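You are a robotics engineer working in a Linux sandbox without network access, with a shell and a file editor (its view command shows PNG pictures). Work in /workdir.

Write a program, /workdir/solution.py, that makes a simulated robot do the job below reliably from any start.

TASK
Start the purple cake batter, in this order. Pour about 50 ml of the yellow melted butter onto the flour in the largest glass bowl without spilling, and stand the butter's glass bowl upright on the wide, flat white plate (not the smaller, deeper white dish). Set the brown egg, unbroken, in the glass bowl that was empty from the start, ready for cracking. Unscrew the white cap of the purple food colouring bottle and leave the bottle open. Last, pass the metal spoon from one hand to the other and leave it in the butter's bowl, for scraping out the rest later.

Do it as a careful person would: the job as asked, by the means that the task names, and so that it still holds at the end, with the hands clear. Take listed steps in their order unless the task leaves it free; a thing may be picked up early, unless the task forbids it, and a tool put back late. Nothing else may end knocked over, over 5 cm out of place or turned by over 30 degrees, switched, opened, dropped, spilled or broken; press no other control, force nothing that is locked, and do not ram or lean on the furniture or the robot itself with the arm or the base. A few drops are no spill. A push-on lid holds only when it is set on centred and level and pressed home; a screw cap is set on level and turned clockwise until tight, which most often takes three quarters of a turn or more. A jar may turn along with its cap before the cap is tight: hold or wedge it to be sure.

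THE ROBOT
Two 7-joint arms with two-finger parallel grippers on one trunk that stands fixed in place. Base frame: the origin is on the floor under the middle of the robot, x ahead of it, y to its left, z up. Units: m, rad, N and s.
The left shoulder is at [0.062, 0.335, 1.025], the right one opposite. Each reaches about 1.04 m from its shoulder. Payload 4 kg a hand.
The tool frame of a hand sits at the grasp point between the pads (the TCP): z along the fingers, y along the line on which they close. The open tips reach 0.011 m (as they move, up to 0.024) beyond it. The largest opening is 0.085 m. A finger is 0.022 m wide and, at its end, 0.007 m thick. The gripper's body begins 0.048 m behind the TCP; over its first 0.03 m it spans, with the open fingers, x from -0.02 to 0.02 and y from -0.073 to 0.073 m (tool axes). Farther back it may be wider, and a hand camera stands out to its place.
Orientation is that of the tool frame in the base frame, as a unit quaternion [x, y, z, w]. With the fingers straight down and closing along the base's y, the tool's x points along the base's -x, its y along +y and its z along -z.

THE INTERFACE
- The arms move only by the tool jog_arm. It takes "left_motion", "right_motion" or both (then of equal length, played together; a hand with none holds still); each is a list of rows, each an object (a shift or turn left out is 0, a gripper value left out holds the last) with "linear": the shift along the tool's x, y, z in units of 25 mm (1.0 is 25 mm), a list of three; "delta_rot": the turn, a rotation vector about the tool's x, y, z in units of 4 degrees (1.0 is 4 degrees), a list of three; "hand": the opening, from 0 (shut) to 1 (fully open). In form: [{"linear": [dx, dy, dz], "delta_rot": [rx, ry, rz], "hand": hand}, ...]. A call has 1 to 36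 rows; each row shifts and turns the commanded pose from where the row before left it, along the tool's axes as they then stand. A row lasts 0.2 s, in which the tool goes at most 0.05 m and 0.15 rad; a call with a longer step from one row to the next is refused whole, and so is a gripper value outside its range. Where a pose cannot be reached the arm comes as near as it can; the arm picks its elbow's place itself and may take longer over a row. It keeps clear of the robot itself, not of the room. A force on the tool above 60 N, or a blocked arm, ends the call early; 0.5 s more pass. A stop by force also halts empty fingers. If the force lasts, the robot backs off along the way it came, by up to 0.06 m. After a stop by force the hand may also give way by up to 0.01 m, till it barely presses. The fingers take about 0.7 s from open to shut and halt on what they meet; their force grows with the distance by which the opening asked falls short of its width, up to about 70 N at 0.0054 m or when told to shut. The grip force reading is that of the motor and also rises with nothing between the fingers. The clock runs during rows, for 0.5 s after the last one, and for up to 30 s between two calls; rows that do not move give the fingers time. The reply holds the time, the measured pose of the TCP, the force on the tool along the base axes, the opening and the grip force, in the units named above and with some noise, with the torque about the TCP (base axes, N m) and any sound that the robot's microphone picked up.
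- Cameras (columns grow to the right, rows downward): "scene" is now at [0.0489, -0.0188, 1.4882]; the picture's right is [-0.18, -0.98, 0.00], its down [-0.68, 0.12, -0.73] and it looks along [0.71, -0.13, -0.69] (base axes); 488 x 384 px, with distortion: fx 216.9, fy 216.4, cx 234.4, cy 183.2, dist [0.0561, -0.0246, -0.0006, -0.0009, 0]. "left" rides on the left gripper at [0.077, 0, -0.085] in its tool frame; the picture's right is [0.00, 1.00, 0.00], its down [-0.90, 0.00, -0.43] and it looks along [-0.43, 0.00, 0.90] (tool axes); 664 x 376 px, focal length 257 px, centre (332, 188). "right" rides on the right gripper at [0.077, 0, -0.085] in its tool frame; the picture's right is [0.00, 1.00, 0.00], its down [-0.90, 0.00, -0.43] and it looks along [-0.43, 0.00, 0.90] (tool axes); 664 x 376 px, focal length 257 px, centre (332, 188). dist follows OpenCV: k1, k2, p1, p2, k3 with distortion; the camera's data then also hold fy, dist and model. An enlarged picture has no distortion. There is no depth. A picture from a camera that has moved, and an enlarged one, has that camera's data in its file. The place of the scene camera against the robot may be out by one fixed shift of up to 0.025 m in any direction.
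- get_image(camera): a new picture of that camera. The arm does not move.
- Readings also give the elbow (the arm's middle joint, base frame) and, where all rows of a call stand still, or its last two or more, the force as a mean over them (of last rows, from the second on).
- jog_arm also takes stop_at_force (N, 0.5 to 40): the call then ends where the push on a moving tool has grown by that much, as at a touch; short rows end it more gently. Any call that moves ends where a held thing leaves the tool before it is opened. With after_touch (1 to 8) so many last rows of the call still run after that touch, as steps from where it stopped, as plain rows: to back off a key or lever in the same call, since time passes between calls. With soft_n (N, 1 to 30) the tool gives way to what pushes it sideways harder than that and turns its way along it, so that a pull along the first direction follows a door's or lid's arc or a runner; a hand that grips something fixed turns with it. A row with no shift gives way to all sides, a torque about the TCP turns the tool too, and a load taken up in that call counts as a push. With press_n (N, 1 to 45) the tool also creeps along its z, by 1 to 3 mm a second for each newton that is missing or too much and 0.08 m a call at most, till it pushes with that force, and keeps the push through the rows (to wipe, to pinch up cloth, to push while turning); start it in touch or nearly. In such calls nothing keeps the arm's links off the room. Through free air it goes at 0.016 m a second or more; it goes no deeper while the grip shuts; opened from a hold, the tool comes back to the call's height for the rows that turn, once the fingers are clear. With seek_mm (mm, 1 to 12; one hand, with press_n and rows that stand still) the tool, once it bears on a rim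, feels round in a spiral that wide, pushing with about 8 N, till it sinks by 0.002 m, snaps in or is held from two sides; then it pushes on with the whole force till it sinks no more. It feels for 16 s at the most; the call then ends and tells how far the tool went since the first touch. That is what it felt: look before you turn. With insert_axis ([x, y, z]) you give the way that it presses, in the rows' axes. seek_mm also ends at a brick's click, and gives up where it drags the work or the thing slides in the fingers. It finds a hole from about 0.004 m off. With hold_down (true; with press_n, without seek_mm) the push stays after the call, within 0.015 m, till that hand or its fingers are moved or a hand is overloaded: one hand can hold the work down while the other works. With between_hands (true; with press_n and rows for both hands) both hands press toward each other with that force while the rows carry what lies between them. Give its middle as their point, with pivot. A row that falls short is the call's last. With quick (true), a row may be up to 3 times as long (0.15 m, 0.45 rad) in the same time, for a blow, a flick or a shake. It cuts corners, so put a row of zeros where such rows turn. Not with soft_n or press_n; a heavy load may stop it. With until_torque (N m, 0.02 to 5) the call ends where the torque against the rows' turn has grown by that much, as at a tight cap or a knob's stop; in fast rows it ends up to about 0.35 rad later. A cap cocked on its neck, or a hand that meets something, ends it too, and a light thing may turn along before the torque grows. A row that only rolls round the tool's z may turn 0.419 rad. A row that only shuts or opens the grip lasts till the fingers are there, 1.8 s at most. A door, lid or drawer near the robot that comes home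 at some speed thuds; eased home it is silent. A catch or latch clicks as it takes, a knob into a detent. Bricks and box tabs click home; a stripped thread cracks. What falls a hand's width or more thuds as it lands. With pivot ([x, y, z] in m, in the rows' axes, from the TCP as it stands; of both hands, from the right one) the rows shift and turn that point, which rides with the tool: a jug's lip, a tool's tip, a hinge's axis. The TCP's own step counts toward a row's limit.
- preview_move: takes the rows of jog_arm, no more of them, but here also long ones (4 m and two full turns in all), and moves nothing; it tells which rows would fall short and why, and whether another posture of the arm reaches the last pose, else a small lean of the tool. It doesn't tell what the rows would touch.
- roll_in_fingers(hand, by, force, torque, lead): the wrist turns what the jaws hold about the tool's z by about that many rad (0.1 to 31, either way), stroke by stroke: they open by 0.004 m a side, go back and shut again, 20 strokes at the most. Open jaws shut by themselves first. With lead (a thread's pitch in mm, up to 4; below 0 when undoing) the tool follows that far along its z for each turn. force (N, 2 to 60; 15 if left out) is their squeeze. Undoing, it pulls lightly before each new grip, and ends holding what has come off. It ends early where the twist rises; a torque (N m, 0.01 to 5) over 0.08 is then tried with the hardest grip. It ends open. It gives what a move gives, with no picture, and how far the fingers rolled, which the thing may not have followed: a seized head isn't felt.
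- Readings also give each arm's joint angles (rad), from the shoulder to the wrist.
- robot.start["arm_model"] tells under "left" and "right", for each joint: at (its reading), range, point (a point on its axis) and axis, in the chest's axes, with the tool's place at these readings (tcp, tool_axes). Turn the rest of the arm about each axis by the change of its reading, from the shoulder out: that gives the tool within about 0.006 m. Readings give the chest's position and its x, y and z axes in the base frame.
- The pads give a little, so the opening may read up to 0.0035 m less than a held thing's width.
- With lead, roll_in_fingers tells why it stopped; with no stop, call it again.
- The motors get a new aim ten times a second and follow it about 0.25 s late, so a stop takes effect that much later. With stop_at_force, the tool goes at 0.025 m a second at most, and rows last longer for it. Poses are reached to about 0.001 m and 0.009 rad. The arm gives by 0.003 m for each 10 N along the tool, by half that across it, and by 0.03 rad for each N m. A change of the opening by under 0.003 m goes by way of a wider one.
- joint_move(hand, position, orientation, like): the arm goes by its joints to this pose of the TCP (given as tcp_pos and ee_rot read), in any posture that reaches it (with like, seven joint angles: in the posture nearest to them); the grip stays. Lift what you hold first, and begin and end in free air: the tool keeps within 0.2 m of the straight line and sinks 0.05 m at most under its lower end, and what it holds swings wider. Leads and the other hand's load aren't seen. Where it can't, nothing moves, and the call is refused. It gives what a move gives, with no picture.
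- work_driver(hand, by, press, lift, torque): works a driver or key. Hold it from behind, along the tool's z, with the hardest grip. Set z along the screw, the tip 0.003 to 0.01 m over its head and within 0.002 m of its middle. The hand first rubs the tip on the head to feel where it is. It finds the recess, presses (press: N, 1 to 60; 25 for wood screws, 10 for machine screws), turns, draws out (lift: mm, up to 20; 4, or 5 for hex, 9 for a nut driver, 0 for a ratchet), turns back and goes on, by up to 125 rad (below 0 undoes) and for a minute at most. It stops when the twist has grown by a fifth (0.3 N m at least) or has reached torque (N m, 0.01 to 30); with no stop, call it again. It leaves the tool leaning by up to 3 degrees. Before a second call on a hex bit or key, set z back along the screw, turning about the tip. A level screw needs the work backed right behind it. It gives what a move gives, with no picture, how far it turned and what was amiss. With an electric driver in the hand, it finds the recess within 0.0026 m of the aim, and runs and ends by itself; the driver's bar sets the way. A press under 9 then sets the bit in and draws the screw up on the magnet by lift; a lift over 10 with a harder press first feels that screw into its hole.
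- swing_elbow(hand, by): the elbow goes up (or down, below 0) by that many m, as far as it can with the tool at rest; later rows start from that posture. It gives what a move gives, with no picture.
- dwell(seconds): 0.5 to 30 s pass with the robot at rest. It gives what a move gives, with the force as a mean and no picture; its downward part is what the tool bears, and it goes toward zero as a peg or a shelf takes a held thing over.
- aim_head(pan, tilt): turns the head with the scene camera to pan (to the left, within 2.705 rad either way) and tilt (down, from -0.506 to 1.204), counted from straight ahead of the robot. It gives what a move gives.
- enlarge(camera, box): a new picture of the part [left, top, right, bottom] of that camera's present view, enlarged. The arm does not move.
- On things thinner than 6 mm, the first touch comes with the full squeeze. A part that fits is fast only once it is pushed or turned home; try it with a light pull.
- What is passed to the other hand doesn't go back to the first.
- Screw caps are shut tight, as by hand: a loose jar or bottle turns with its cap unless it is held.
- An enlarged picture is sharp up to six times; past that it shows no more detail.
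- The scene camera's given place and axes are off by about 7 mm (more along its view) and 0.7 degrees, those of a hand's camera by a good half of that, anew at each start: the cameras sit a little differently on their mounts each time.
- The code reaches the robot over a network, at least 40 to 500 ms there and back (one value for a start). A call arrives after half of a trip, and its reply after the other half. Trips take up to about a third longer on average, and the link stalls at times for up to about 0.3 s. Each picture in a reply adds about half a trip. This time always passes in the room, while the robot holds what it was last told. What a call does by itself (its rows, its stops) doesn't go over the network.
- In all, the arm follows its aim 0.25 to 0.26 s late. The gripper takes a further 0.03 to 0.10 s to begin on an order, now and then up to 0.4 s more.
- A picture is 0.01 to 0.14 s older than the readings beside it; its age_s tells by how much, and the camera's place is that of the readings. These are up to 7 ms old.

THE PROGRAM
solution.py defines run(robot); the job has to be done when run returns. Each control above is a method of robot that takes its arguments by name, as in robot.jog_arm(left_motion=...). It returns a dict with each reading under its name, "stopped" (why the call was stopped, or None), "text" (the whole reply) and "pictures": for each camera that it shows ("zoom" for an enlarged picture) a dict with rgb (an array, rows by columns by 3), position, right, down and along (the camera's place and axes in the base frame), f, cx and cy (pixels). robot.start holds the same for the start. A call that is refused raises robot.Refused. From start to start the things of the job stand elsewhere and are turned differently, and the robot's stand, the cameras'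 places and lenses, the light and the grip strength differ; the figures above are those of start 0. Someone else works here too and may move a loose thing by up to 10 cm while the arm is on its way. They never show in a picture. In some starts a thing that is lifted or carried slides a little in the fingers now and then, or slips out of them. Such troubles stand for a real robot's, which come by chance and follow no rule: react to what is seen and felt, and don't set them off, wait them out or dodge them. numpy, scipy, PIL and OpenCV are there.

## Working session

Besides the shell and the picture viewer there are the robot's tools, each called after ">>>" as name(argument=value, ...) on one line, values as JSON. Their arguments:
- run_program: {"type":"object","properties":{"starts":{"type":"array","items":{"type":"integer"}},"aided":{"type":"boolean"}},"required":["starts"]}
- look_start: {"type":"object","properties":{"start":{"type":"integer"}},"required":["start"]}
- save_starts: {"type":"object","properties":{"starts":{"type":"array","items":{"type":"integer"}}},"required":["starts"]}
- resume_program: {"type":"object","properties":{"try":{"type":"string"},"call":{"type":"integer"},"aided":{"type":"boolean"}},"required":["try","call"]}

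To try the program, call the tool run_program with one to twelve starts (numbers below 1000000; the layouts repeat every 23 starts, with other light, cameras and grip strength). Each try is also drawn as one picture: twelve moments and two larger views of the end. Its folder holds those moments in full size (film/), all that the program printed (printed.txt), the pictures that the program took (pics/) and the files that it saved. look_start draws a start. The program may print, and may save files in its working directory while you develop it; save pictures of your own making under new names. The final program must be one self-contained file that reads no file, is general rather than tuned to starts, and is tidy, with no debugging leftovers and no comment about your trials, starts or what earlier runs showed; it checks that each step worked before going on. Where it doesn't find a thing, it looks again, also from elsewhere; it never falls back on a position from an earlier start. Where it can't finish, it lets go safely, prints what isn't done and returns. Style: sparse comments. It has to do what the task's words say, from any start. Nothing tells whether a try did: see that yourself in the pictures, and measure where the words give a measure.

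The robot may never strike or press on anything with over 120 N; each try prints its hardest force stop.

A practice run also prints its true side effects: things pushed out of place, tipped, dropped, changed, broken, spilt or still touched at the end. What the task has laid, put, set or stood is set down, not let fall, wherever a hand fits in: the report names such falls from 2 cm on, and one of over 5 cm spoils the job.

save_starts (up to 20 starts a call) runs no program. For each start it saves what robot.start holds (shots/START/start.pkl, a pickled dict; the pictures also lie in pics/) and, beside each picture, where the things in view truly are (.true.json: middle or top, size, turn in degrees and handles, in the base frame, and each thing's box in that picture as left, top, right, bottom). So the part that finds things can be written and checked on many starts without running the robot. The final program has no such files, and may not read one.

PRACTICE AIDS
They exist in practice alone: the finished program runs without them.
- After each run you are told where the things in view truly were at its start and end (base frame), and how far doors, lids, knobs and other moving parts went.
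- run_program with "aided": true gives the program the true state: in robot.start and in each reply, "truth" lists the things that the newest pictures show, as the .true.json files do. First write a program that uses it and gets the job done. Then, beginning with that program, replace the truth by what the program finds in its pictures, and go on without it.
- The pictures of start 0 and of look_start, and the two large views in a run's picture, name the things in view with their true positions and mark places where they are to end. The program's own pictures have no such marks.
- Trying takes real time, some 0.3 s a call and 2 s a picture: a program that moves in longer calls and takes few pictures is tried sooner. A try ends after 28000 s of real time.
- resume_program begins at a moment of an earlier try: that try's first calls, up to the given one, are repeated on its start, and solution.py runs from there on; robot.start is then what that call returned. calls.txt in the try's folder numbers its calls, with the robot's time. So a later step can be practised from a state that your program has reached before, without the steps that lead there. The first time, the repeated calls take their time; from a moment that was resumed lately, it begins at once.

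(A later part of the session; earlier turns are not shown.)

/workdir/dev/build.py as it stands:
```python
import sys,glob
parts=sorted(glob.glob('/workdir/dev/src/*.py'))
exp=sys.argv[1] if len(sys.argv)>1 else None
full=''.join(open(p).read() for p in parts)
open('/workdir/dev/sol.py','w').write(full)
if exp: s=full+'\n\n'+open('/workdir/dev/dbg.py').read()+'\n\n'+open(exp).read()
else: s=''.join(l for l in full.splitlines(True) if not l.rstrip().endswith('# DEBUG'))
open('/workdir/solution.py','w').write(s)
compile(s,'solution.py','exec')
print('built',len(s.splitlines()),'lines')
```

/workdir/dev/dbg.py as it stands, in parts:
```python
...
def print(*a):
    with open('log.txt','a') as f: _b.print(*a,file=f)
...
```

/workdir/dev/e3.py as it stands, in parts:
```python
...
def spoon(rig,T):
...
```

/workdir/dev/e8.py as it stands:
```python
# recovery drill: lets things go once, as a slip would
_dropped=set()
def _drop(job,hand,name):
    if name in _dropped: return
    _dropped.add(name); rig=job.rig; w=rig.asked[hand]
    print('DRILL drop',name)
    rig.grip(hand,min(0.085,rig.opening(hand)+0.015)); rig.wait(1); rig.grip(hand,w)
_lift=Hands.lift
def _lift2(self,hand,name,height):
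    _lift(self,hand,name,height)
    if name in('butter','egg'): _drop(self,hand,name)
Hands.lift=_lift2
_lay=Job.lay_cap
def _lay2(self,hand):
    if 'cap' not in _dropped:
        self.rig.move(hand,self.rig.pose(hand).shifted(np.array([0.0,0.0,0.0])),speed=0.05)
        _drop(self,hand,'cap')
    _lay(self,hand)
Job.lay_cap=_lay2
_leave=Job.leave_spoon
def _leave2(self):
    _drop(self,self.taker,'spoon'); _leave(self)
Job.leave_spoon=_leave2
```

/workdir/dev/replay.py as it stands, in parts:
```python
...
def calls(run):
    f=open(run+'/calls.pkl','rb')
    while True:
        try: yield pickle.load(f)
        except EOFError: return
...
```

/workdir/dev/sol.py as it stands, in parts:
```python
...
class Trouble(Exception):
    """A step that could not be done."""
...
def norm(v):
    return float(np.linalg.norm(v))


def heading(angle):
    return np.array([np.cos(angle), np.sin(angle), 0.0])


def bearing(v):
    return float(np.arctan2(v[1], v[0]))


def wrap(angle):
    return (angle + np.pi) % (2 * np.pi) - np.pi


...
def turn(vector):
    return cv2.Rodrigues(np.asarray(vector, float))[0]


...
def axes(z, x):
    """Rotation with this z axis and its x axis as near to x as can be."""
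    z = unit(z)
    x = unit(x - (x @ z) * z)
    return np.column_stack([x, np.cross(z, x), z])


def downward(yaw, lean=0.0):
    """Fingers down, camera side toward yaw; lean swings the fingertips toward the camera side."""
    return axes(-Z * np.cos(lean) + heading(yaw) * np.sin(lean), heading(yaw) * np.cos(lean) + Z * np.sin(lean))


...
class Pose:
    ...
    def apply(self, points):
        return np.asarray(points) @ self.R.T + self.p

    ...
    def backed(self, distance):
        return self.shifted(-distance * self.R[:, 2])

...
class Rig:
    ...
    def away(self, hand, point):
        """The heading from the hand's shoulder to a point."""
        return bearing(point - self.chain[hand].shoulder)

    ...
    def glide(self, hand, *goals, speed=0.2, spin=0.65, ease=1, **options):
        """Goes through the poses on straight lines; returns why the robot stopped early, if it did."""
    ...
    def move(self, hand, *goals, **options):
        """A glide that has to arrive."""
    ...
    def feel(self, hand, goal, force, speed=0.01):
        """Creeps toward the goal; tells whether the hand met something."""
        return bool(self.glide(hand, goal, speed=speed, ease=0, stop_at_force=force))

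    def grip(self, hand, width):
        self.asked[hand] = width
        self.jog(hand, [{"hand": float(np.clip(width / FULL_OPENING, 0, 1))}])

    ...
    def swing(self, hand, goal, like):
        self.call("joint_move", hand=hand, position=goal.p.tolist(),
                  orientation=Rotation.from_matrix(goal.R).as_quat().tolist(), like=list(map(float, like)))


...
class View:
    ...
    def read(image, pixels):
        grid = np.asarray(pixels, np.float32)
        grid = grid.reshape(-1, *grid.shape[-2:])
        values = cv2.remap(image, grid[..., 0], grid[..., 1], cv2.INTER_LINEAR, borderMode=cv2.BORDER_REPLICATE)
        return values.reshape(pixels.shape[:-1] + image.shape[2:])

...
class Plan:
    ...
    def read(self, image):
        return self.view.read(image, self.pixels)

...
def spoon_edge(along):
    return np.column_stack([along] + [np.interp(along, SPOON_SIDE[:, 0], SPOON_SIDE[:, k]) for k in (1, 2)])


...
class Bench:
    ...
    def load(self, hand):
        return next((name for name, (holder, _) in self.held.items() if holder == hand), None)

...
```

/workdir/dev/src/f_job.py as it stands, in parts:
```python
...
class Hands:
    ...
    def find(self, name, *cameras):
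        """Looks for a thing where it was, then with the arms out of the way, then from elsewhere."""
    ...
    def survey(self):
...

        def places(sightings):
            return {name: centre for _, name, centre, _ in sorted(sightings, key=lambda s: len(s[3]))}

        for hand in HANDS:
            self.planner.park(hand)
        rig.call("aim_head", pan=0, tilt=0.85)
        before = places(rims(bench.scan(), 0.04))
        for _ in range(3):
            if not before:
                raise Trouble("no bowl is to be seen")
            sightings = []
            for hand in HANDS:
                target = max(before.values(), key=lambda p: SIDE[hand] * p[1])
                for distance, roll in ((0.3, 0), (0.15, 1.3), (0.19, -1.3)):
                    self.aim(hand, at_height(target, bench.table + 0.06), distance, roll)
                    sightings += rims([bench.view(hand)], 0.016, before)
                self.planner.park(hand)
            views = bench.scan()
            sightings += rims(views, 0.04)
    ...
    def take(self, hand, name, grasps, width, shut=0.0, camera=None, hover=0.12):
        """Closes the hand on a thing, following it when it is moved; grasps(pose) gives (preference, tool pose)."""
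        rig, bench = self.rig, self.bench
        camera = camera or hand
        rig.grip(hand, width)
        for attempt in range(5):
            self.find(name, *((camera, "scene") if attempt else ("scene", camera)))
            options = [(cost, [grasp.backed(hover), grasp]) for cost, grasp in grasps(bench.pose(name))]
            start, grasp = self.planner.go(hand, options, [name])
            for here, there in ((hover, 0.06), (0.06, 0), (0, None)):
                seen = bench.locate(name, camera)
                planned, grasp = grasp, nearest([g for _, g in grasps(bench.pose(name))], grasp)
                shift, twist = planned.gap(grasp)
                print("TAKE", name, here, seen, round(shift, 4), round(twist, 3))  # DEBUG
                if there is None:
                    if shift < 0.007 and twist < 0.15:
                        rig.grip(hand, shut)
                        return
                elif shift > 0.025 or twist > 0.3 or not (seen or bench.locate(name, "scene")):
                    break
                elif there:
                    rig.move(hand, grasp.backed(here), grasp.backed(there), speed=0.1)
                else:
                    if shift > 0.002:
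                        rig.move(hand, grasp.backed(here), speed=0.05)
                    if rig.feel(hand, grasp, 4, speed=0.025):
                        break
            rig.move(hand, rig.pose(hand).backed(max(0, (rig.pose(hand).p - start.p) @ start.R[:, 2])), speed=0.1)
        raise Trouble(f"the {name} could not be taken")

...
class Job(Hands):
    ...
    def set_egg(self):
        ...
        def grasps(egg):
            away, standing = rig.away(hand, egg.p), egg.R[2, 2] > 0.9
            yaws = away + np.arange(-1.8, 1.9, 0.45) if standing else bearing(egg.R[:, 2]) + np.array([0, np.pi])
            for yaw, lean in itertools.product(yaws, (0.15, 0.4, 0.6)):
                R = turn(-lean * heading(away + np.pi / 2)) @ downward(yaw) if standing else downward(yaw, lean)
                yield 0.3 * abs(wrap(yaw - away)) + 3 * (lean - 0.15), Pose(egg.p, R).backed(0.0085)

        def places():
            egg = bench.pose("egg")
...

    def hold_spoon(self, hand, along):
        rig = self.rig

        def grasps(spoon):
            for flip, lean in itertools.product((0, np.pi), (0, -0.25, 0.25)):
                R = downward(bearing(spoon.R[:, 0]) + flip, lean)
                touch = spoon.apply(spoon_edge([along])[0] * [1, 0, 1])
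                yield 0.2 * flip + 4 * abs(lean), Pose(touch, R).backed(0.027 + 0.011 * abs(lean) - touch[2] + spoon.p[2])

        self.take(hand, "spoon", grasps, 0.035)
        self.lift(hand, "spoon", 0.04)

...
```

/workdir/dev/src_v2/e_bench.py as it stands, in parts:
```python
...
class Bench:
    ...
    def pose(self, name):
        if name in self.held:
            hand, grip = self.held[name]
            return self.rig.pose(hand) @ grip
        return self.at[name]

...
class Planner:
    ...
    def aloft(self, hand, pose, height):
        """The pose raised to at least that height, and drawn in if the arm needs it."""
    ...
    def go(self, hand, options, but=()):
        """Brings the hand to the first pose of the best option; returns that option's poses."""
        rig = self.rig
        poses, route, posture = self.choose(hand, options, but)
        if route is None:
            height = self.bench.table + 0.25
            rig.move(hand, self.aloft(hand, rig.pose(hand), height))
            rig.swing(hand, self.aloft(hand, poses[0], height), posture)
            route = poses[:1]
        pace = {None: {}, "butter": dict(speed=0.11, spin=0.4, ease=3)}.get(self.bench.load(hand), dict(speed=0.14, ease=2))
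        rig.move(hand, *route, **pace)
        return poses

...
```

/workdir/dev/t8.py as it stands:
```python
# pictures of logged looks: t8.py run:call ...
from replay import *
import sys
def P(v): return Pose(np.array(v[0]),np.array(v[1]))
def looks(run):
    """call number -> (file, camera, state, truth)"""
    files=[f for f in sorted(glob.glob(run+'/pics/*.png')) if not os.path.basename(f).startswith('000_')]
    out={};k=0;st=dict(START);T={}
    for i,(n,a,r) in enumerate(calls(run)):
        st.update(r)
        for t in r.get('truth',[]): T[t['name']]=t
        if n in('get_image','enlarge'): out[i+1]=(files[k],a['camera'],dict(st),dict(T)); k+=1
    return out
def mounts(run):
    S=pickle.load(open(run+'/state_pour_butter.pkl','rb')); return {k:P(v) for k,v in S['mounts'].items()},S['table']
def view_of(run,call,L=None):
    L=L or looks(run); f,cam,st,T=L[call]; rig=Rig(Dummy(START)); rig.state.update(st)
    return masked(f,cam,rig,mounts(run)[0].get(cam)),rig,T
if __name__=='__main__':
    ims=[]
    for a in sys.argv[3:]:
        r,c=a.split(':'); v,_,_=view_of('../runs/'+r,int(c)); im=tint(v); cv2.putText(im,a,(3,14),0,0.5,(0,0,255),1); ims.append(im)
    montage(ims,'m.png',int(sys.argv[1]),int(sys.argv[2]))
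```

```bash
cd /workdir; sed -n '/=== pass_spoon/,$p' runs/013_start120/log.txt | cut -c1-230 | head -90; ls runs/013_start120/pics | sed -n '60,130p' | tr '\n' ' '
```

```text
=== pass_spoon t=323.2 call 169 01:04:27
[170 grip] t=325.1 left p=[0.2994, 0.5493, 1.1995] q=[0.867, -0.578, 0.853, 1.571, 0.524, 1.644, -0.216] F=[0.6, 1.5, -0.7] T=[0.04, 0.01, -0.04] open=0.0347 gf=0.0 stop=None
  t=325.1 pic171 note spoon scene True at [ 0.5656 -0.0293  0.8589] yaw -126 tilt 0.0 ERR [-2.4 -3.3 -0.1] true [0.568, -0.026, 0.859] yaw -124.0 tilt 17
PLAN left 6 4 0.63 1
  t=331.3 pic174 note spoon left True at [ 0.5642 -0.0275  0.8589] yaw -125 tilt 0.0 ERR [-3.8 -1.5 -0.1] true [0.568, -0.026, 0.859] yaw -124.0 tilt 17
TAKE spoon 0.12 True 0.0021 0.01
  t=333.6 pic176 note spoon left True at [ 0.5659 -0.0246  0.8589] yaw -126 tilt 0.0 ERR [-2.1  1.4 -0.1] true [0.568, -0.026, 0.859] yaw -124.0 tilt 17
TAKE spoon 0.06 True 0.0034 0.012
[178 jog] t=338.5 left p=[0.5592, -0.032, 0.8831] q=[0.887, 0.911, 0.613, 1.065, -0.497, 1.3, -1.276] F=[-0.5, 0.4, 0.4] T=[0.0, -0.02, 0.03] open=0.0347 gf=0.1 stop=stopped in row 13 (left hand): the force on the tool changed by 
  t=340.9 pic180 note spoon left True at [ 0.5641 -0.0273  0.8589] yaw -125 tilt 0.0 ERR [-3.9 -1.3 -0.1] true [0.568, -0.026, 0.859] yaw -124.0 tilt 17
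PLAN left 6 4 0.0 1
  t=347.5 pic182 note spoon left True at [ 0.5652 -0.0266  0.8589] yaw -125 tilt 0.0 ERR [-2.8 -0.6 -0.1] true [0.568, -0.026, 0.859] yaw -124.0 tilt 17
TAKE spoon 0.12 True 0.0014 0.01
  t=349.8 pic184 note spoon left True at [ 0.5606 -0.0314  0.8589] yaw -126 tilt 0.0 ERR [-7.4 -5.4 -0.1] true [0.568, -0.026, 0.859] yaw -124.0 tilt 17
TAKE spoon 0.06 True 0.0067 0.03
[186 jog] t=354.7 left p=[0.5551, -0.0396, 0.8831] q=[0.646, 0.866, 0.017, 1.044, -0.017, 1.229, 1.574] F=[0.2, -0.4, -0.1] T=[-0.01, 0.01, 0.01] open=0.0347 gf=0.0 stop=stopped in row 12 (left hand): the force on the tool changed
  t=356.8 pic188 note spoon left True at [ 0.5653 -0.0265  0.8589] yaw -125 tilt 0.0 ERR [-2.7 -0.5 -0.1] true [0.568, -0.026, 0.859] yaw -124.0 tilt 17
PLAN left 6 4 0.0 1
  t=358.4 pic190 note spoon left True at [ 0.5655 -0.0268  0.8589] yaw -125 tilt 0.0 ERR [-2.5 -0.8 -0.1] true [0.568, -0.026, 0.859] yaw -124.0 tilt 17
TAKE spoon 0.12 True 0.0004 0.002
  t=360.6 pic192 note spoon left True at [ 0.5606 -0.0312  0.8589] yaw -126 tilt 0.0 ERR [-7.4 -5.2 -0.1] true [0.568, -0.026, 0.859] yaw -124.0 tilt 17
TAKE spoon 0.06 True 0.0066 0.03
[194 jog] t=365.8 left p=[0.5544, -0.0389, 0.8832] q=[0.642, 0.864, 0.009, 1.047, -0.009, 1.229, 1.576] F=[0.2, -0.2, 0.2] T=[-0.05, -0.05, 0.0] open=0.0347 gf=0.0 stop=stopped in row 13 (left hand): the force on the tool changed 
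  t=367.9 pic196 note spoon left True at [ 0.5652 -0.0265  0.8589] yaw -125 tilt 0.0 ERR [-2.8 -0.5 -0.1] true [0.568, -0.026, 0.859] yaw -124.0 tilt 17
PLAN left 6 4 0.0 1
  t=369.5 pic198 note spoon left True at [ 0.5653 -0.0269  0.8589] yaw -125 tilt 0.0 ERR [-2.7 -0.9 -0.1] true [0.568, -0.026, 0.859] yaw -124.0 tilt 17
TAKE spoon 0.12 True 0.0005 0.0
  t=371.7 pic200 note spoon left True at [ 0.5611 -0.0306  0.8589] yaw -126 tilt 0.0 ERR [-6.9 -4.6 -0.1] true [0.568, -0.026, 0.859] yaw -124.0 tilt 17
TAKE spoon 0.06 True 0.0056 0.029
[202 jog] t=376.8 left p=[0.5547, -0.0386, 0.8828] q=[0.644, 0.862, 0.007, 1.054, 0.0, 1.22, 1.569] F=[0.1, 1.0, -0.3] T=[0.02, -0.02, -0.02] open=0.0347 gf=0.1 stop=stopped in row 12 (left hand): the force on the tool changed by 
  t=378.9 pic204 note spoon left True at [ 0.5652 -0.0264  0.8589] yaw -125 tilt 0.0 ERR [-2.8 -0.4 -0.1] true [0.568, -0.026, 0.859] yaw -124.0 tilt 17
PLAN left 6 4 0.0 1
  t=380.4 pic206 note spoon left True at [ 0.565  -0.027   0.8589] yaw -125 tilt 0.0 ERR [-3.  -1.  -0.1] true [0.568, -0.026, 0.859] yaw -124.0 tilt 17
TAKE spoon 0.12 True 0.0006 0.001
  t=382.7 pic208 note spoon left True at [ 0.561  -0.0307  0.8589] yaw -126 tilt 0.0 ERR [-7.  -4.7 -0.1] true [0.568, -0.026, 0.859] yaw -124.0 tilt 17
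TAKE spoon 0.06 True 0.0055 0.031
[210 jog] t=387.6 left p=[0.5559, -0.0392, 0.8831] q=[0.639, 0.867, 0.002, 1.042, 0.002, 1.229, 1.567] F=[0.9, -0.4, 0.6] T=[0.01, 0.01, 0.01] open=0.0347 gf=0.1 stop=stopped in row 12 (left hand): the force on the tool changed by
Trying to pass the spoon: the spoon could not be taken
=== recover t=390.0 call 211 01:05:38
[212 grip] t=391.1 left p=[0.5546, -0.0396, 0.9976] q=[0.635, 0.803, -0.012, 0.801, 0.01, 1.536, 1.562] F=[-0.6, 0.0, 0.0] T=[-0.02, -0.01, -0.04] open=0.0593 gf=0.0 stop=None
[214 grip] t=394.1 right p=[0.3014, -0.5502, 1.1998] q=[-1.471, -0.155, -0.443, 1.532, -0.264, 1.524, 0.709] F=[0.8, 0.3, 0.0] T=[0.04, 0.01, 0.01] open=0.05 gf=0.0 stop=None
=== pass_spoon t=394.1 call 214 01:05:41
[215 grip] t=395.2 left p=[0.5544, -0.0389, 1.0685] q=[0.635, 0.826, -0.016, 0.529, 0.014, 1.785, 1.564] F=[0.5, -0.4, 0.7] T=[0.0, 0.02, 0.01] open=0.0348 gf=0.0 stop=None
  t=395.2 pic216 note spoon scene True at [ 0.5658 -0.0291  0.8589] yaw -125 tilt 0.0 ERR [-2.2 -3.1 -0.1] true [0.568, -0.026, 0.859] yaw -124.0 tilt 17
PLAN left 6 4 1.19 1
  t=397.2 pic218 note spoon left True at [ 0.5655 -0.0269  0.8589] yaw -125 tilt 0.0 ERR [-2.5 -0.9 -0.1] true [0.568, -0.026, 0.859] yaw -124.0 tilt 17
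TAKE spoon 0.12 True 0.0022 0.013
  t=399.4 pic220 note spoon left True at [ 0.5652 -0.0267  0.8589] yaw -125 tilt 0.0 ERR [-2.8 -0.7 -0.1] true [0.568, -0.026, 0.859] yaw -124.0 tilt 17
TAKE spoon 0.06 True 0.0002 0.003
[221 jog] t=403.4 left p=[0.5598, -0.0359, 0.8833] q=[0.621, 0.871, -0.012, 1.033, 0.005, 1.234, 1.545] F=[-0.7, -0.2, 0.4] T=[0.01, 0.0, -0.02] open=0.0348 gf=0.2 stop=stopped in row 12 (left hand): the force on the tool changed 
  t=405.7 pic223 note spoon left True at [ 0.5654 -0.0267  0.8589] yaw -125 tilt 0.0 ERR [-2.6 -0.7 -0.1] true [0.568, -0.026, 0.859] yaw -124.0 tilt 17
PLAN left 6 4 0.29 1
  t=407.2 pic225 note spoon left True at [ 0.5652 -0.0269  0.8589] yaw -125 tilt 0.0 ERR [-2.8 -0.9 -0.1] true [0.568, -0.026, 0.859] yaw -124.0 tilt 17
TAKE spoon 0.12 True 0.0003 0.001
  t=409.4 pic227 note spoon left True at [ 0.5608 -0.0312  0.8589] yaw -126 tilt 0.0 ERR [-7.2 -5.2 -0.1] true [0.568, -0.026, 0.859] yaw -124.0 tilt 17
TAKE spoon 0.06 True 0.0062 0.026
[229 jog] t=414.5 left p=[0.5538, -0.0388, 0.8826] q=[0.63, 0.864, -0.019, 1.052, 0.014, 1.223, 1.553] F=[0.1, 0.3, -0.6] T=[0.02, -0.02, 0.05] open=0.0348 gf=0.1 stop=stopped in row 13 (left hand): the force on the tool changed b
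  t=416.8 pic231 note spoon left True at [ 0.5654 -0.0268  0.8589] yaw -125 tilt 0.0 ERR [-2.6 -0.8 -0.1] true [0.568, -0.026, 0.859] yaw -124.0 tilt 17
PLAN left 6 4 0.6 1
  t=418.3 pic233 note spoon left True at [ 0.5652 -0.0269  0.8589] yaw -125 tilt 0.0 ERR [-2.8 -0.9 -0.1] true [0.568, -0.026, 0.859] yaw -124.0 tilt 17
TAKE spoon 0.12 True 0.0002 0.001
  t=420.5 pic235 note spoon left False true [0.568, -0.026, 0.859] yaw -124.0 tilt 17
TAKE spoon 0.06 False 0.0 0.0
  t=420.5 pic236 note spoon scene True at [ 0.5658 -0.0286  0.8589] yaw -126 tilt 0.0 ERR [-2.2 -2.6 -0.1] true [0.568, -0.026, 0.859] yaw -124.0 tilt 17
[237 jog] t=425.0 left p=[0.5604, -0.0344, 0.8832] q=[0.62, 0.871, -0.017, 1.037, 0.012, 1.234, 1.546] F=[-0.1, 0.5, -0.2] T=[-0.04, 0.0, -0.03] open=0.0348 gf=0.1 stop=stopped in row 12 (left hand): the force on the tool changed 
  t=427.2 pic239 note spoon left True at [ 0.5655 -0.0268  0.8589] yaw -125 tilt 0.0 ERR [-2.5 -0.8 -0.1] true [0.568, -0.026, 0.859] yaw -124.0 tilt 17
PLAN left 6 4 0.3 1
  t=428.8 pic241 note spoon left True at [ 0.5652 -0.0269  0.8589] yaw -125 tilt 0.0 ERR [-2.8 -0.9 -0.1] true [0.568, -0.026, 0.859] yaw -124.0 tilt 17
TAKE spoon 0.12 True 0.0003 0.002
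  t=431.1 pic243 note spoon left True at [ 0.5605 -0.0313  0.8589] yaw -126 tilt 0.0 ERR [-7.5 -5.3 -0.1] true [0.568, -0.026, 0.859] yaw -124.0 tilt 17
TAKE spoon 0.06 True 0.0065 0.029
[245 jog] t=436.1 left p=[0.5526, -0.0392, 0.8764] q=[0.63, 0.869, -0.023, 1.063, 0.017, 1.21, 1.555] F=[0.0, -0.3, -0.5] T=[-0.01, -0.01, 0.0] open=0.0348 gf=0.1 stop=None
  t=436.1 pic246 note spoon left False true [0.568, -0.026, 0.859] yaw -124.0 tilt 17
TAKE spoon 0 False 0.0 0.0
[247 grip] t=438.1 left p=[0.5527, -0.0389, 0.877] q=[0.63, 0.867, -0.023, 1.063, 0.017, 1.21, 1.557] F=[0.6, 0.5, 0.2] T=[-0.04, 0.03, -0.01] open=0.0064 gf=66.4 stop=None
[249 grip] t=440.9 right p=[0.3014, -0.5501, 1.1999] q=[-1.471, -0.155, -0.442, 1.532, -0.262, 1.524, 0.709] F=[0.4, 0.3, -0.4] T=[-0.01, 0.01, 0.02] open=0.045 gf=0.1 stop=None
PLAN left 24 4 1.31 4
[250 jog] t=444.1 left p=[0.5387, -0.0166, 0.9788] q=[0.623, 0.686, 0.03, 1.086, -0.049, 1.319, 1.187] F=[-0.5, 0.3, -0.1] T=[0.01, 0.05, -0.02] open=0.0002 gf=54.5 stop=stopped in row 8 (left hand): the held thing left the tool; 
Trying to pass the spoon: the left hand did not arrive: stopped in row 8 (left hand): the held thing left the tool; the commanded pose is now the measured one
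=== recover t=444.1 call 250 01:06:41
[251 grip] t=445.2 left p=[0.5385, -0.0167, 0.979] q=[0.623, 0.686, 0.03, 1.086, -0.049, 1.319, 1.187] F=[0.5, 0.3, -0.4] T=[0.01, -0.03, -0.02] open=0.0245 gf=0.0 stop=None
[253 grip] t=448.2 right p=[0.3014, -0.5502, 1.1999] q=[-1.47, -0.155, -0.442, 1.532, -0.262, 1.524, 0.709] F=[-0.5, -0.6, 0.4] T=[0.0, -0.01, 0.01] open=0.0701 gf=0.0 stop=None
=== pass_spoon t=448.2 call 253 01:06:45
[254 grip] t=449.3 left p=[0.5368, -0.0127, 1.0495] q=[0.616, 0.656, 0.023, 0.913, -0.044, 1.52, 1.182] F=[0.7, -0.1, -0.5] T=[-0.01, 0.0, 0.02] open=0.0352 gf=0.0 stop=None
  t=449.3 pic255 note spoon scene True at [ 0.5837 -0.0324  0.8589] yaw -114 tilt 0.0 ERR [-0.3 -4.4 -0.1] true [0.584, -0.028, 0.859] yaw -119.0 tilt 14
PLAN left 6 4 0.88 1
  t=455.5 pic257 note spoon left True at [ 0.5814 -0.0311  0.8589] yaw -116 tilt 0.0 ERR [-2.6 -3.1 -0.1] true [0.584, -0.028, 0.859] yaw -119.0 tilt 14
TAKE spoon 0.12 True 0.003 0.041
  t=457.9 pic259 note spoon left True at [ 0.5815 -0.0309  0.8589] yaw -116 tilt 0.0 ERR [-2.5 -2.9 -0.1] true [0.584, -0.028, 0.859] yaw -119.0 tilt 14
TAKE spoon 0.06 True 0.0002 0.001
076_zoom.png 079_right.json 079_right.png 080_zoom.json 080_zoom.png 088_right.json 088_right.png 090_right.json 090_right.png 092_right.json 092_right.png 093_zoom.json 093_zoom.png 094_zoom.json 094_zoom.png 097_right.json 097_right.png 098_right.json 098_right.png 105_right.json 105_right.png 108_zoom.json 108_zoom.png 110_left.json 110_left.png 113_left.json 113_left.png 115_left.json 115_left.png 122_zoom.json 122_zoom.png 127_zoom.json 127_zoom.png 128_zoom.json 128_zoom.png 131_zoom.json 131_zoom.png 133_left.json 133_left.png 135_left.json 135_left.png 137_left.json 137_left.png 141_zoom.json 141_zoom.png 143_left.json 143_left.png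 151_left.json 151_left.png 152_left.json 152_left.png 155_zoom.json 155_zoom.png 157_zoom.json 157_zoom.png 161_left.json 161_left.png 163_left.json 163_left.png 165_left.json 165_left.png 198_zoom.json 198_zoom.png 199_zoom.json 199_zoom.png 201_zoom.json 201_zoom.png 205_left.json 205_left.png 207_left.json 207_left.png 
```

```bash
cd /workdir; sed -n '/=== set_egg t=186/,$p' runs/013_start70/log.txt | cut -c1-230 | head -50; python3 - <<'EOF'
import pickle
f=open('/workdir/runs/013_start70/calls.pkl','rb'); i=0
while True:
    try: n,a,r=pickle.load(f)
    except EOFError: break
    i+=1
    if i>=96 and n=='jog_arm': print(i,n,len(a.get('left_motion',[])),r['left_tcp_pos'],r['left_joint angles'],r['left_elbow'])
S=pickle.load(open('/workdir/shots/1/start.pkl','rb')); print(S['arm_model']['left']['range'])
EOF
```

```text
=== set_egg t=186.2 call 99 01:01:30
  t=186.2 pic100 note empty scene True at [0.7461 0.396  0.8802] yaw 0 tilt 0.0 ERR [1.1 1.  0.2] true [0.745, 0.395, 0.88] yaw -94.0 tilt 0
  t=186.2 pic101 note egg scene True at [0.6479 0.3008 0.8717] yaw 0 tilt 90.0 ERR [-1.1  0.8  1.7] true [0.649, 0.3, 0.87] yaw -138.0 tilt 98
[102 grip] t=188.2 left p=[0.7352, 0.396, 1.0431] q=[0.009, 0.876, 0.473, 0.552, -0.412, 1.609, 0.304] F=[0.9, 0.0, 0.5] T=[-0.02, 0.0, 0.01] open=0.0753 gf=0.0 stop=None
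  t=188.2 pic103 note egg scene True at [0.6479 0.3008 0.8717] yaw 0 tilt 90.0 ERR [-1.1  0.8  1.7] true [0.649, 0.3, 0.87] yaw -138.0 tilt 98
PLAN left 6 6 9.45 1
  t=192.9 pic105 note egg left True at [0.6496 0.3016 0.8717] yaw 0 tilt 90.0 ERR [0.6 1.6 1.7] true [0.649, 0.3, 0.87] yaw -138.0 tilt 98
TAKE egg 0.12 True 0.0022 0.197
   text 106 ['left hand out of reach, approached as far as the arm can: row 2 (row 2: joint 6 at its end (1 is at the shoulder); short by 0.003 m and 0.052 rad)']
Trying to set the egg in the empty bowl: the left hand did not arrive: it fell short
=== recover t=194.5 call 106 01:01:41
[107 grip] t=195.5 left p=[0.6702, 0.2584, 0.9902] q=[0.326, 1.143, 0.724, 0.206, -0.319, 2.063, -2.087] F=[0.1, 0.1, -0.8] T=[0.02, 0.01, 0.03] open=0.0851 gf=0.2 stop=None
   text 108 ['left hand out of reach, approached as far as the arm can: row 2 (row 2: joint 6 at its end (1 is at the shoulder); short by 0.016 m and 0.0 rad)']
[109 grip] t=197.6 right p=[0.3012, -0.5494, 1.2009] q=[-1.457, -0.159, -0.429, 1.534, -0.262, 1.524, 0.705] F=[-0.2, -0.1, 0.6] T=[0.02, 0.0, -0.04] open=0.0849 gf=0.1 stop=None
=== set_egg t=197.6 call 109 01:01:45
  t=197.6 pic110 note empty scene False true [0.745, 0.395, 0.88] yaw -94.0 tilt 0
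  t=197.6 pic111 note empty left True at [0.7455 0.3962 0.8802] yaw 0 tilt 0.0 ERR [0.5 1.2 0.2] true [0.745, 0.395, 0.88] yaw -94.0 tilt 0
  t=197.6 pic112 note egg scene True at [0.6478 0.3008 0.8717] yaw 0 tilt 90.0 ERR [-1.2  0.8  1.7] true [0.649, 0.3, 0.87] yaw -138.0 tilt 98
[113 grip] t=199.9 left p=[0.6693, 0.2563, 0.9962] q=[0.302, 1.122, 0.391, 0.208, -0.016, 2.053, -2.122] F=[-0.6, -0.5, 0.3] T=[0.0, 0.0, -0.01] open=0.0752 gf=0.0 stop=None
  t=199.9 pic114 note egg scene True at [0.6477 0.3005 0.8717] yaw 0 tilt 90.0 ERR [-1.3  0.5  1.7] true [0.649, 0.3, 0.87] yaw -138.0 tilt 98
PLAN left 6 6 8.18 swing
   text 115 ['left hand out of reach, approached as far as the arm can: row 3 (row 3: joint 6 at its end (1 is at the shoulder); short by 0.018 m and 0.017 rad)']
Trying to set the egg in the empty bowl: the left hand did not arrive: it fell short
=== recover t=202.4 call 115 01:01:53
[116 grip] t=203.4 left p=[0.6367, 0.2668, 1.0648] q=[0.347, 0.962, 0.51, 0.353, -0.068, 2.059, -2.059] F=[-0.3, -1.0, -0.1] T=[-0.02, -0.01, 0.01] open=0.085 gf=0.0 stop=None
[117 grip] t=204.3 right p=[0.3012, -0.5495, 1.2009] q=[-1.457, -0.159, -0.429, 1.534, -0.262, 1.524, 0.705] F=[0.2, -0.5, 0.2] T=[0.02, 0.0, -0.06] open=0.0849 gf=0.0 stop=None
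=== set_egg t=204.3 call 117 01:01:55
  t=204.3 pic118 note empty scene False true [0.745, 0.395, 0.88] yaw -94.0 tilt 0
  t=204.3 pic119 note empty left True at [0.7454 0.3959 0.8802] yaw 0 tilt 0.0 ERR [0.4 0.9 0.2] true [0.745, 0.395, 0.88] yaw -94.0 tilt 0
  t=204.3 pic120 note egg scene True at [0.6479 0.3009 0.8717] yaw 0 tilt 90.0 ERR [-1.1  0.9  1.7] true [0.649, 0.3, 0.87] yaw -138.0 tilt 98
[121 grip] t=206.7 left p=[0.6367, 0.2668, 1.0649] q=[0.347, 0.962, 0.51, 0.353, -0.068, 2.059, -2.059] F=[-0.4, 0.2, -0.3] T=[-0.02, 0.0, 0.03] open=0.0752 gf=0.1 stop=None
  t=206.7 pic122 note egg scene True at [0.6479 0.3009 0.8717] yaw 0 tilt 90.0 ERR [-1.1  0.9  1.7] true [0.649, 0.3, 0.87] yaw -138.0 tilt 98
PLAN left 6 6 9.93 swing
   text 123 ['left hand out of reach, approached as far as the arm can: row 2 (row 2: joint 6 at its end (1 is at the shoulder); short by 0.011 m and 0.0 rad)']
   text 124 ['left hand out of reach, approached as far as the arm can: row 2 (row 2: joint 6 at its end (1 is at the shoulder); short by 0.011 m and 0.017 rad)']
Trying to set the egg in the empty bowl: the left hand did not arrive: it fell short
=== recover t=209.2 call 124 01:02:02
[125 grip] t=210.2 left p=[0.6205, 0.271, 1.09] q=[0.353, 0.89, 0.442, 0.417, 0.007, 2.054, -2.061] F=[0.1, -0.3, -0.2] T=[-0.02, -0.02, -0.01] open=0.0855 gf=0.1 stop=None
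[126 grip] t=211.0 right p=[0.3012, -0.5495, 1.2009] q=[-1.457, -0.159, -0.429, 1.534, -0.262, 1.524, 0.705] F=[-0.3, -1.1, 0.5] T=[-0.01, 0.03, 0.0] open=0.0849 gf=0.0 stop=None
=== give_up t=211.0 call 126 01:02:04
PLAN left 1 1 2.62 swing
Not done: set the egg in the empty bowl; open the bottle; pass the spoon; leave the spoon in the butter's bowl
96 jog_arm 12 [0.7449, 0.3955, 0.9734] [0.044, 0.904, 0.478, 0.728, -0.422, 1.422, 0.346] [0.3926, 0.3205, 1.2826]
97 jog_arm 1 [0.7448, 0.3952, 0.9741] [0.045, 0.902, 0.478, 0.733, -0.422, 1.419, 0.346] [0.3903, 0.3189, 1.283]
98 jog_arm 6 [0.7352, 0.396, 1.043] [0.009, 0.874, 0.473, 0.553, -0.41, 1.607, 0.304] [0.3828, 0.3334, 1.2912]
99 jog_arm 0 [0.7352, 0.396, 1.043] [0.009, 0.876, 0.473, 0.552, -0.412, 1.609, 0.304] [0.3828, 0.3334, 1.2912]
102 jog_arm 1 [0.7352, 0.396, 1.0431] [0.009, 0.876, 0.473, 0.552, -0.412, 1.609, 0.304] [0.3828, 0.3334, 1.2912]
104 jog_arm 17 [0.6638, 0.2551, 0.9897] [0.485, 1.073, 0.991, 0.501, -0.454, 1.892, -1.868] [0.3905, 0.1621, 1.2185]
106 jog_arm 6 [0.6703, 0.2584, 0.9902] [0.335, 1.136, 0.724, 0.227, -0.314, 2.049, -2.075] [0.4228, 0.2123, 1.1944]
107 jog_arm 1 [0.6702, 0.2584, 0.9902] [0.326, 1.143, 0.724, 0.206, -0.319, 2.063, -2.087] [0.4274, 0.2114, 1.1969]
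108 jog_arm 6 [0.6694, 0.2564, 0.9965] [0.302, 1.122, 0.389, 0.208, -0.014, 2.051, -2.122] [0.4246, 0.2196, 1.2023]
109 jog_arm 0 [0.6693, 0.2563, 0.9961] [0.302, 1.122, 0.391, 0.208, -0.016, 2.053, -2.122] [0.4246, 0.2196, 1.2023]
113 jog_arm 1 [0.6693, 0.2563, 0.9962] [0.302, 1.122, 0.391, 0.208, -0.016, 2.053, -2.122] [0.4246, 0.2196, 1.2023]
115 jog_arm 4 [0.6366, 0.2666, 1.0653] [0.349, 0.96, 0.51, 0.354, -0.07, 2.058, -2.059] [0.3886, 0.2173, 1.2619]
116 jog_arm 1 [0.6367, 0.2668, 1.0648] [0.347, 0.962, 0.51, 0.353, -0.068, 2.059, -2.059] [0.3886, 0.2173, 1.2619]
117 jog_arm 0 [0.6367, 0.2668, 1.0649] [0.347, 0.962, 0.51, 0.353, -0.068, 2.059, -2.059] [0.3886, 0.2173, 1.2619]
121 jog_arm 1 [0.6367, 0.2668, 1.0649] [0.347, 0.962, 0.51, 0.353, -0.068, 2.059, -2.059] [0.3886, 0.2173, 1.2619]
123 jog_arm 3 [0.6263, 0.2698, 1.0824] [0.347, 0.909, 0.44, 0.401, 0.003, 2.051, -2.065] [0.3766, 0.222, 1.2803]
124 jog_arm 2 [0.6205, 0.271, 1.0899] [0.353, 0.888, 0.442, 0.417, 0.009, 2.054, -2.061] [0.3689, 0.2211, 1.286]
125 jog_arm 1 [0.6205, 0.271, 1.09] [0.353, 0.89, 0.442, 0.417, 0.007, 2.054, -2.061] [0.3689, 0.2211, 1.286]
126 jog_arm 0 [0.6205, 0.271, 1.09] [0.353, 0.89, 0.442, 0.417, 0.007, 2.054, -2.061] [0.3689, 0.2211, 1.286]
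127 jog_arm 1 [0.6113, 0.2745, 1.1] [0.365, 0.852, 0.445, 0.466, 0.017, 2.044, -2.054] [0.3605, 0.223, 1.3]
129 jog_arm 1 [0.3, 0.5503, 1.2] [-0.89, -0.152, 0.016, 1.546, -0.168, 1.497, 0.6] [0.0145, 0.2849, 1.4388]
[[-3.05433, 3.05433], [-2.19911, 2.19911], [-3.05433, 3.05433], [0.03491, 2.53073], [-3.05433, 3.05433], [-2.04204, 2.04204], [-3.05433, 3.05433]]
```

```bash
cd /workdir; grep "note spoon" runs/013_start120/log.txt | head -3 | cut -c1-200; grep "note spoon" runs/010_start5/log.txt | head -3 | cut -c1-200; cd dev; python3 t8.py 2 700 013_start120:171 013_start120:174 013_start120:176 013_start120:246
```

```text
  t=66.2 pic28 note spoon scene True at [ 0.5692 -0.0295  0.8589] yaw -123 tilt 0.0 ERR [-0.8 -2.5 -0.1] true [0.57, -0.027, 0.859] yaw -124.0 tilt 0
  t=325.1 pic171 note spoon scene True at [ 0.5656 -0.0293  0.8589] yaw -126 tilt 0.0 ERR [-2.4 -3.3 -0.1] true [0.568, -0.026, 0.859] yaw -124.0 tilt 17
  t=331.3 pic174 note spoon left True at [ 0.5642 -0.0275  0.8589] yaw -125 tilt 0.0 ERR [-3.8 -1.5 -0.1] true [0.568, -0.026, 0.859] yaw -124.0 tilt 17
  t=62.9 pic28 note spoon scene True at [ 0.5698 -0.0296  0.8592] yaw -124 tilt 0.0 ERR [-0.2 -2.6  0.2] true [0.57, -0.027, 0.859] yaw -124.0 tilt 0
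  t=260.1 pic127 note spoon scene True at [ 0.5693 -0.0287  0.8592] yaw -123 tilt 0.0 ERR [-0.7 -1.7  0.2] true [0.57, -0.027, 0.859] yaw -124.0 tilt 0
  t=265.2 pic129 note spoon left True at [ 0.5681 -0.0299  0.8592] yaw -124 tilt 0.0 ERR [-1.9 -2.9  0.2] true [0.57, -0.027, 0.859] yaw -124.0 tilt 0
```

View /workdir/dev/m.png

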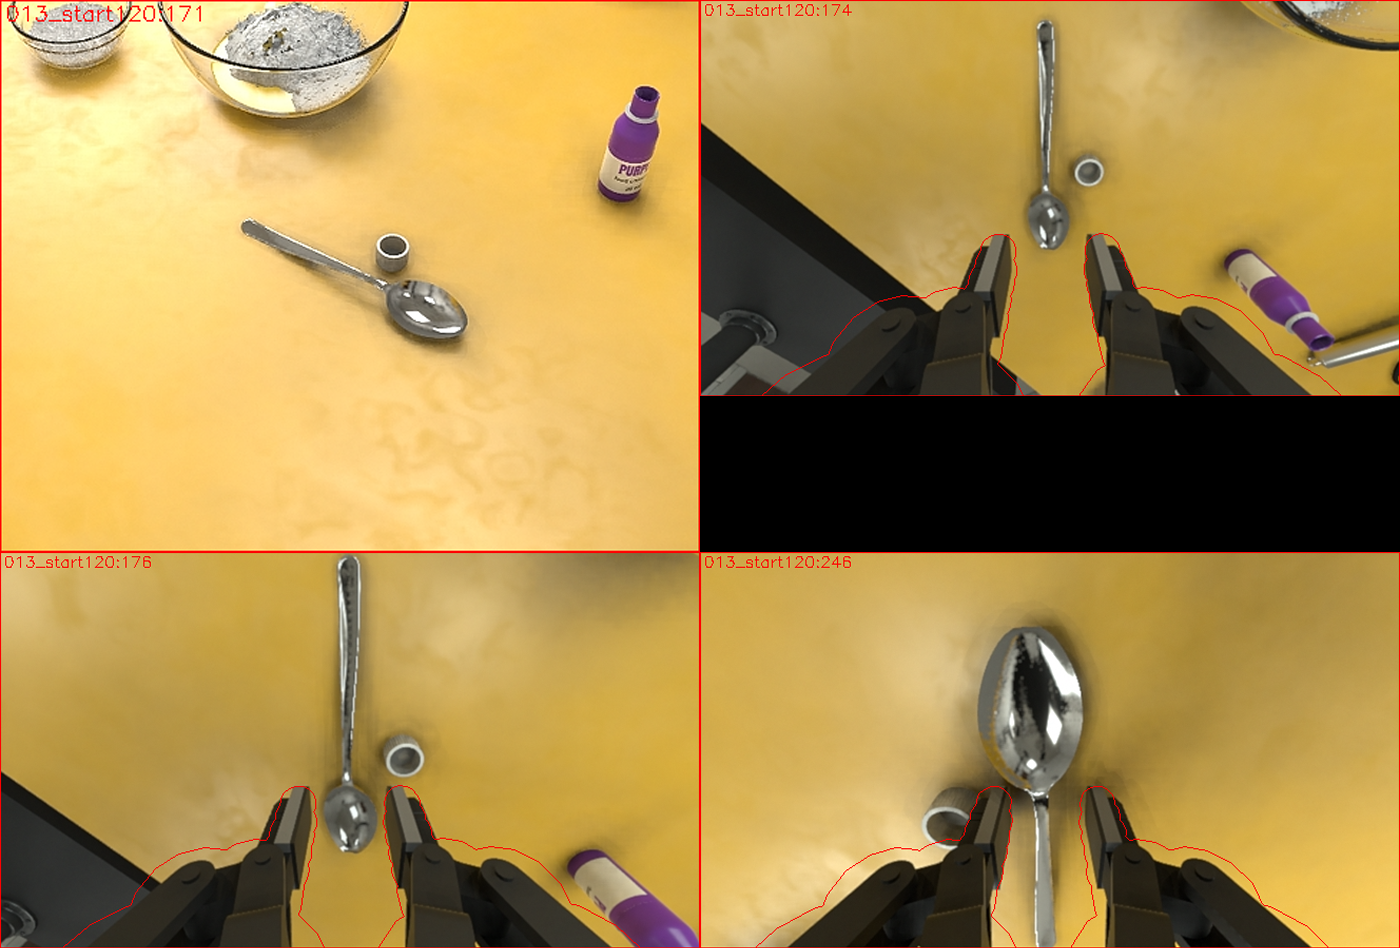

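```bash
cd /workdir/dev; python3 - <<'EOF'
def sub(path,a,b):
    s=open(path).read(); assert s.count(a)==1,(path,a,s.count(a)); open(path,'w').write(s.replace(a,b))
sub('src/e_bench.py','''            rig.move(hand, self.aloft(hand, rig.pose(hand), height))
            rig.swing(''','''            for _ in range(3):
                if rig.pose(hand).p[2] < height - 0.03 and rig.glide(hand, self.aloft(hand, rig.pose(hand), height)):
                    raise Trouble(f"the {hand} hand was stopped on its way up")
            rig.swing(''')
sub('src/f_job.py','''            away, standing = rig.away(hand, egg.p), egg.R[2, 2] > 0.9
            yaws = away + np.arange(-1.8, 1.9, 0.45) if standing else bearing(egg.R[:, 2]) + np.array([0, np.pi])
            for yaw, lean in itertools.product(yaws, (0.15, 0.4, 0.6)):
                R = turn(-lean * heading(away + np.pi / 2)) @ downward(yaw) if standing else downward(yaw, lean)
                yield 0.3 * abs(wrap(yaw - away)) + 3 * (lean - 0.15), Pose(egg.p, R).backed(0.0085)
''','''            away, standing = rig.away(hand, egg.p), egg.R[2, 2] > 0.9
            yaws = away + np.arange(-1.8, 1.9, 0.45) if standing else bearing(egg.R[:, 2]) + np.array([0, np.pi])
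            for yaw, lean in itertools.product(yaws, (0.15, 0.4, 0.6)):
                R = turn(-lean * heading(away + np.pi / 2)) @ downward(yaw)
                R = R if standing else axes(R[:, 2], heading(yaw))
                yield 0.3 * abs(wrap(yaw - away)) + 3 * (lean - 0.15), Pose(egg.p, R).backed(0.0085)
''')
sub('src/f_job.py','''        rig.grip(hand, width)
        for attempt in range(5):
            self.find(name, *((camera, "scene") if attempt else ("scene", camera)))
            options = [(cost, [grasp.backed(hover), grasp]) for cost, grasp in grasps(bench.pose(name))]
''','''        blocked = []
        rig.grip(hand, width)
        for attempt in range(5):
            self.find(name, *((camera, "scene") if attempt else ("scene", camera)))
            options = [(cost + 2 * sum(norm(grasp.p - p) < 0.012 for p in blocked), [grasp.backed(hover), grasp])
                       for cost, grasp in grasps(bench.pose(name))]
''')
sub('src/f_job.py','''                    if rig.feel(hand, grasp, 4, speed=0.025):
                        break
''','''                    if rig.feel(hand, grasp, 4, speed=0.025):
                        blocked.append(grasp.p)
                        break
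''')
sub('src/f_job.py','''    def hold_spoon(self, hand, along):
        rig = self.rig

        def grasps(spoon):
            for flip, lean in itertools.product((0, np.pi), (0, -0.25, 0.25)):
                R = downward(bearing(spoon.R[:, 0]) + flip, lean)
                touch = spoon.apply(spoon_edge([along])[0] * [1, 0, 1])
                yield 0.2 * flip + 4 * abs(lean), Pose(touch, R).backed(0.027 + 0.011 * abs(lean) - touch[2] + spoon.p[2])
''','''    def hold_spoon(self, hand, along):
        """Takes the lying spoon by its handle, if it can at this point along it."""
        def grasps(spoon):
            for back, flip, lean in itertools.product((0, 0.027), (0, np.pi), (0, -0.25, 0.25)):
                x, _, height = spoon_edge([along - back])[0]
                tool = Pose(spoon.apply([x, 0, height]), downward(bearing(spoon.R[:, 0]) + flip, lean))
                yield 60 * back + 0.2 * flip + 4 * abs(lean), tool.backed(0.027 + 0.011 * abs(lean) - height)
''')
EOF
sed -i "s/if name in('butter','egg'): _drop(self,hand,name)/if name=='egg' and name not in _dropped: self.rig.move(hand,self.rig.pose(hand).shifted(-0.018*Z)); _drop(self,hand,name)/" e8.py; cat e8.py | sed -n 8,14p; python3 build.py e8.py; (python3 mock.py 0 1 2 3 4 5 > o1.txt 2>&1 &  python3 mock.py 6 7 8 9 10 11 > o2.txt 2>&1; wait); cat o1.txt o2.txt; nproc
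```

```text
_lift=Hands.lift
def _lift2(self,hand,name,height):
    _lift(self,hand,name,height)
    if name=='egg' and name not in _dropped: self.rig.move(hand,self.rig.pose(hand).shifted(-0.018*Z)); _drop(self,hand,name)
Hands.lift=_lift2
_lay=Job.lay_cap
def _lay2(self,hand):
built 1844 lines
0 None sim 243 cpu 6 swings 2 looks 42 r0.11 r0.63 r0.3 r0.0 r0.05 l0.0 l0.06 l0.5 r0.56 l-1.44 l4.32 l0.5 r0.4 l0.0 l0.69 r0.0 l0.0 r0.19 r0.5 []
1 None sim 248 cpu 9 swings 2 looks 43 r0.0 r0.59 r0.31 r0.0 r0.05 l0.0 l0.06 l0.5 r2.72 r0.0 l-2.45 l4.76 l0.5 r1.3 l0.0 l0.69 r0.0 l0.0 r0.19 r0.5 []
2 None sim 255 cpu 7 swings 3 looks 42 r0.0 r0.43 r0.24 r0.0 r0.05 l0.0 l0.06 l0.5 l0.33 r-3.05 r8.27 r2.5S l0.05 l0.0 l1.04 r0.0 l0.0 r0.19 r0.5 []
3 None sim 243 cpu 8 swings 0 looks 42 r0.0 r0.42 r0.25 r0.0 r0.05 l0.17 l0.3 l0.5 r0.55 l-3.03 l4.45 l0.5 r0.15 l0.0 l0.69 r0.0 l0.0 r0.19 r0.68 []
4 None sim 237 cpu 7 swings 1 looks 42 r0.0 r0.11 r0.5 r0.13 r0.5 l0.0 l0.06 l0.5 l2.16 r-2.59 r4.78 r0.5 l0.3 l0.63 l0.69 r0.0 l0.0 r0.19 r0.06 []
5 None sim 269 cpu 6 swings 5 looks 42 r0.0 r0.49 r0.29 r0.27 r0.05 l0.0 l0.06 l0.5 l0.87 r-1.04 r6.4 r2.23 l0.05 l0.0 l1.04 r2.5S l2.5S r0.56 r2.5S []
6 None sim 245 cpu 7 swings 3 looks 42 r0.0 r0.38 r0.24 r0.0 r0.5 l0.0 l0.06 l0.33 l1.84 r-1.71 r5.18 r2.5S l0.13 l1.42 l1.09 r0.0 l0.0 r0.51 r0.5 []
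7 None sim 248 cpu 7 swings 1 looks 42 r0.0 r0.47 r0.25 r0.0 r0.05 l0.0 l0.06 l0.5 r2.02 l-0.75 l4.67 l0.5 r0.1 l0.0 l0.69 r0.0 l0.0 r0.19 r0.5 []
8 None sim 236 cpu 7 swings 0 looks 42 r0.0 r0.4 r0.25 r0.0 r0.33 l0.03 l0.06 l0.5 l1.49 r-2.56 r4.76 r0.5 l0.05 l0.0 l0.79 r0.0 l0.0 r0.19 r0.22 []
9 None sim 253 cpu 9 swings 0 looks 44 r0.0 r0.31 r0.29 r0.0 r0.05 l0.14 l0.15 l0.5 r2.15 r1.63 l-2.5 l4.86 l0.5 r1.29 r0.23 l0.0 l1.11 r0.0 l1.2 r0.33 r0.57 []
10 None sim 241 cpu 7 swings 1 looks 42 r0.0 r0.44 r0.62 r0.0 r0.05 l0.0 l0.06 l0.5 l0.91 r-2.3 r5.4 r0.89 l0.4 l0.63 l0.69 r0.0 l0.05 r0.32 r0.3 []
11 None sim 241 cpu 6 swings 1 looks 42 r0.0 r0.51 r0.27 r0.0 r0.05 l0.0 l0.06 l0.5 l0.56 r-2.76 r4.9 r0.5 l0.05 l0.0 l1.04 r0.0 l0.0 r0.19 r0.5 []
2
```

```bash
cd /workdir/dev; sed -i "s/rig.opening(hand)+0.015/rig.opening(hand)+(0.08 if name=='spoon' else 0.015)/" e8.py; python3 build.py e8.py
```

```text
built 1844 lines
```

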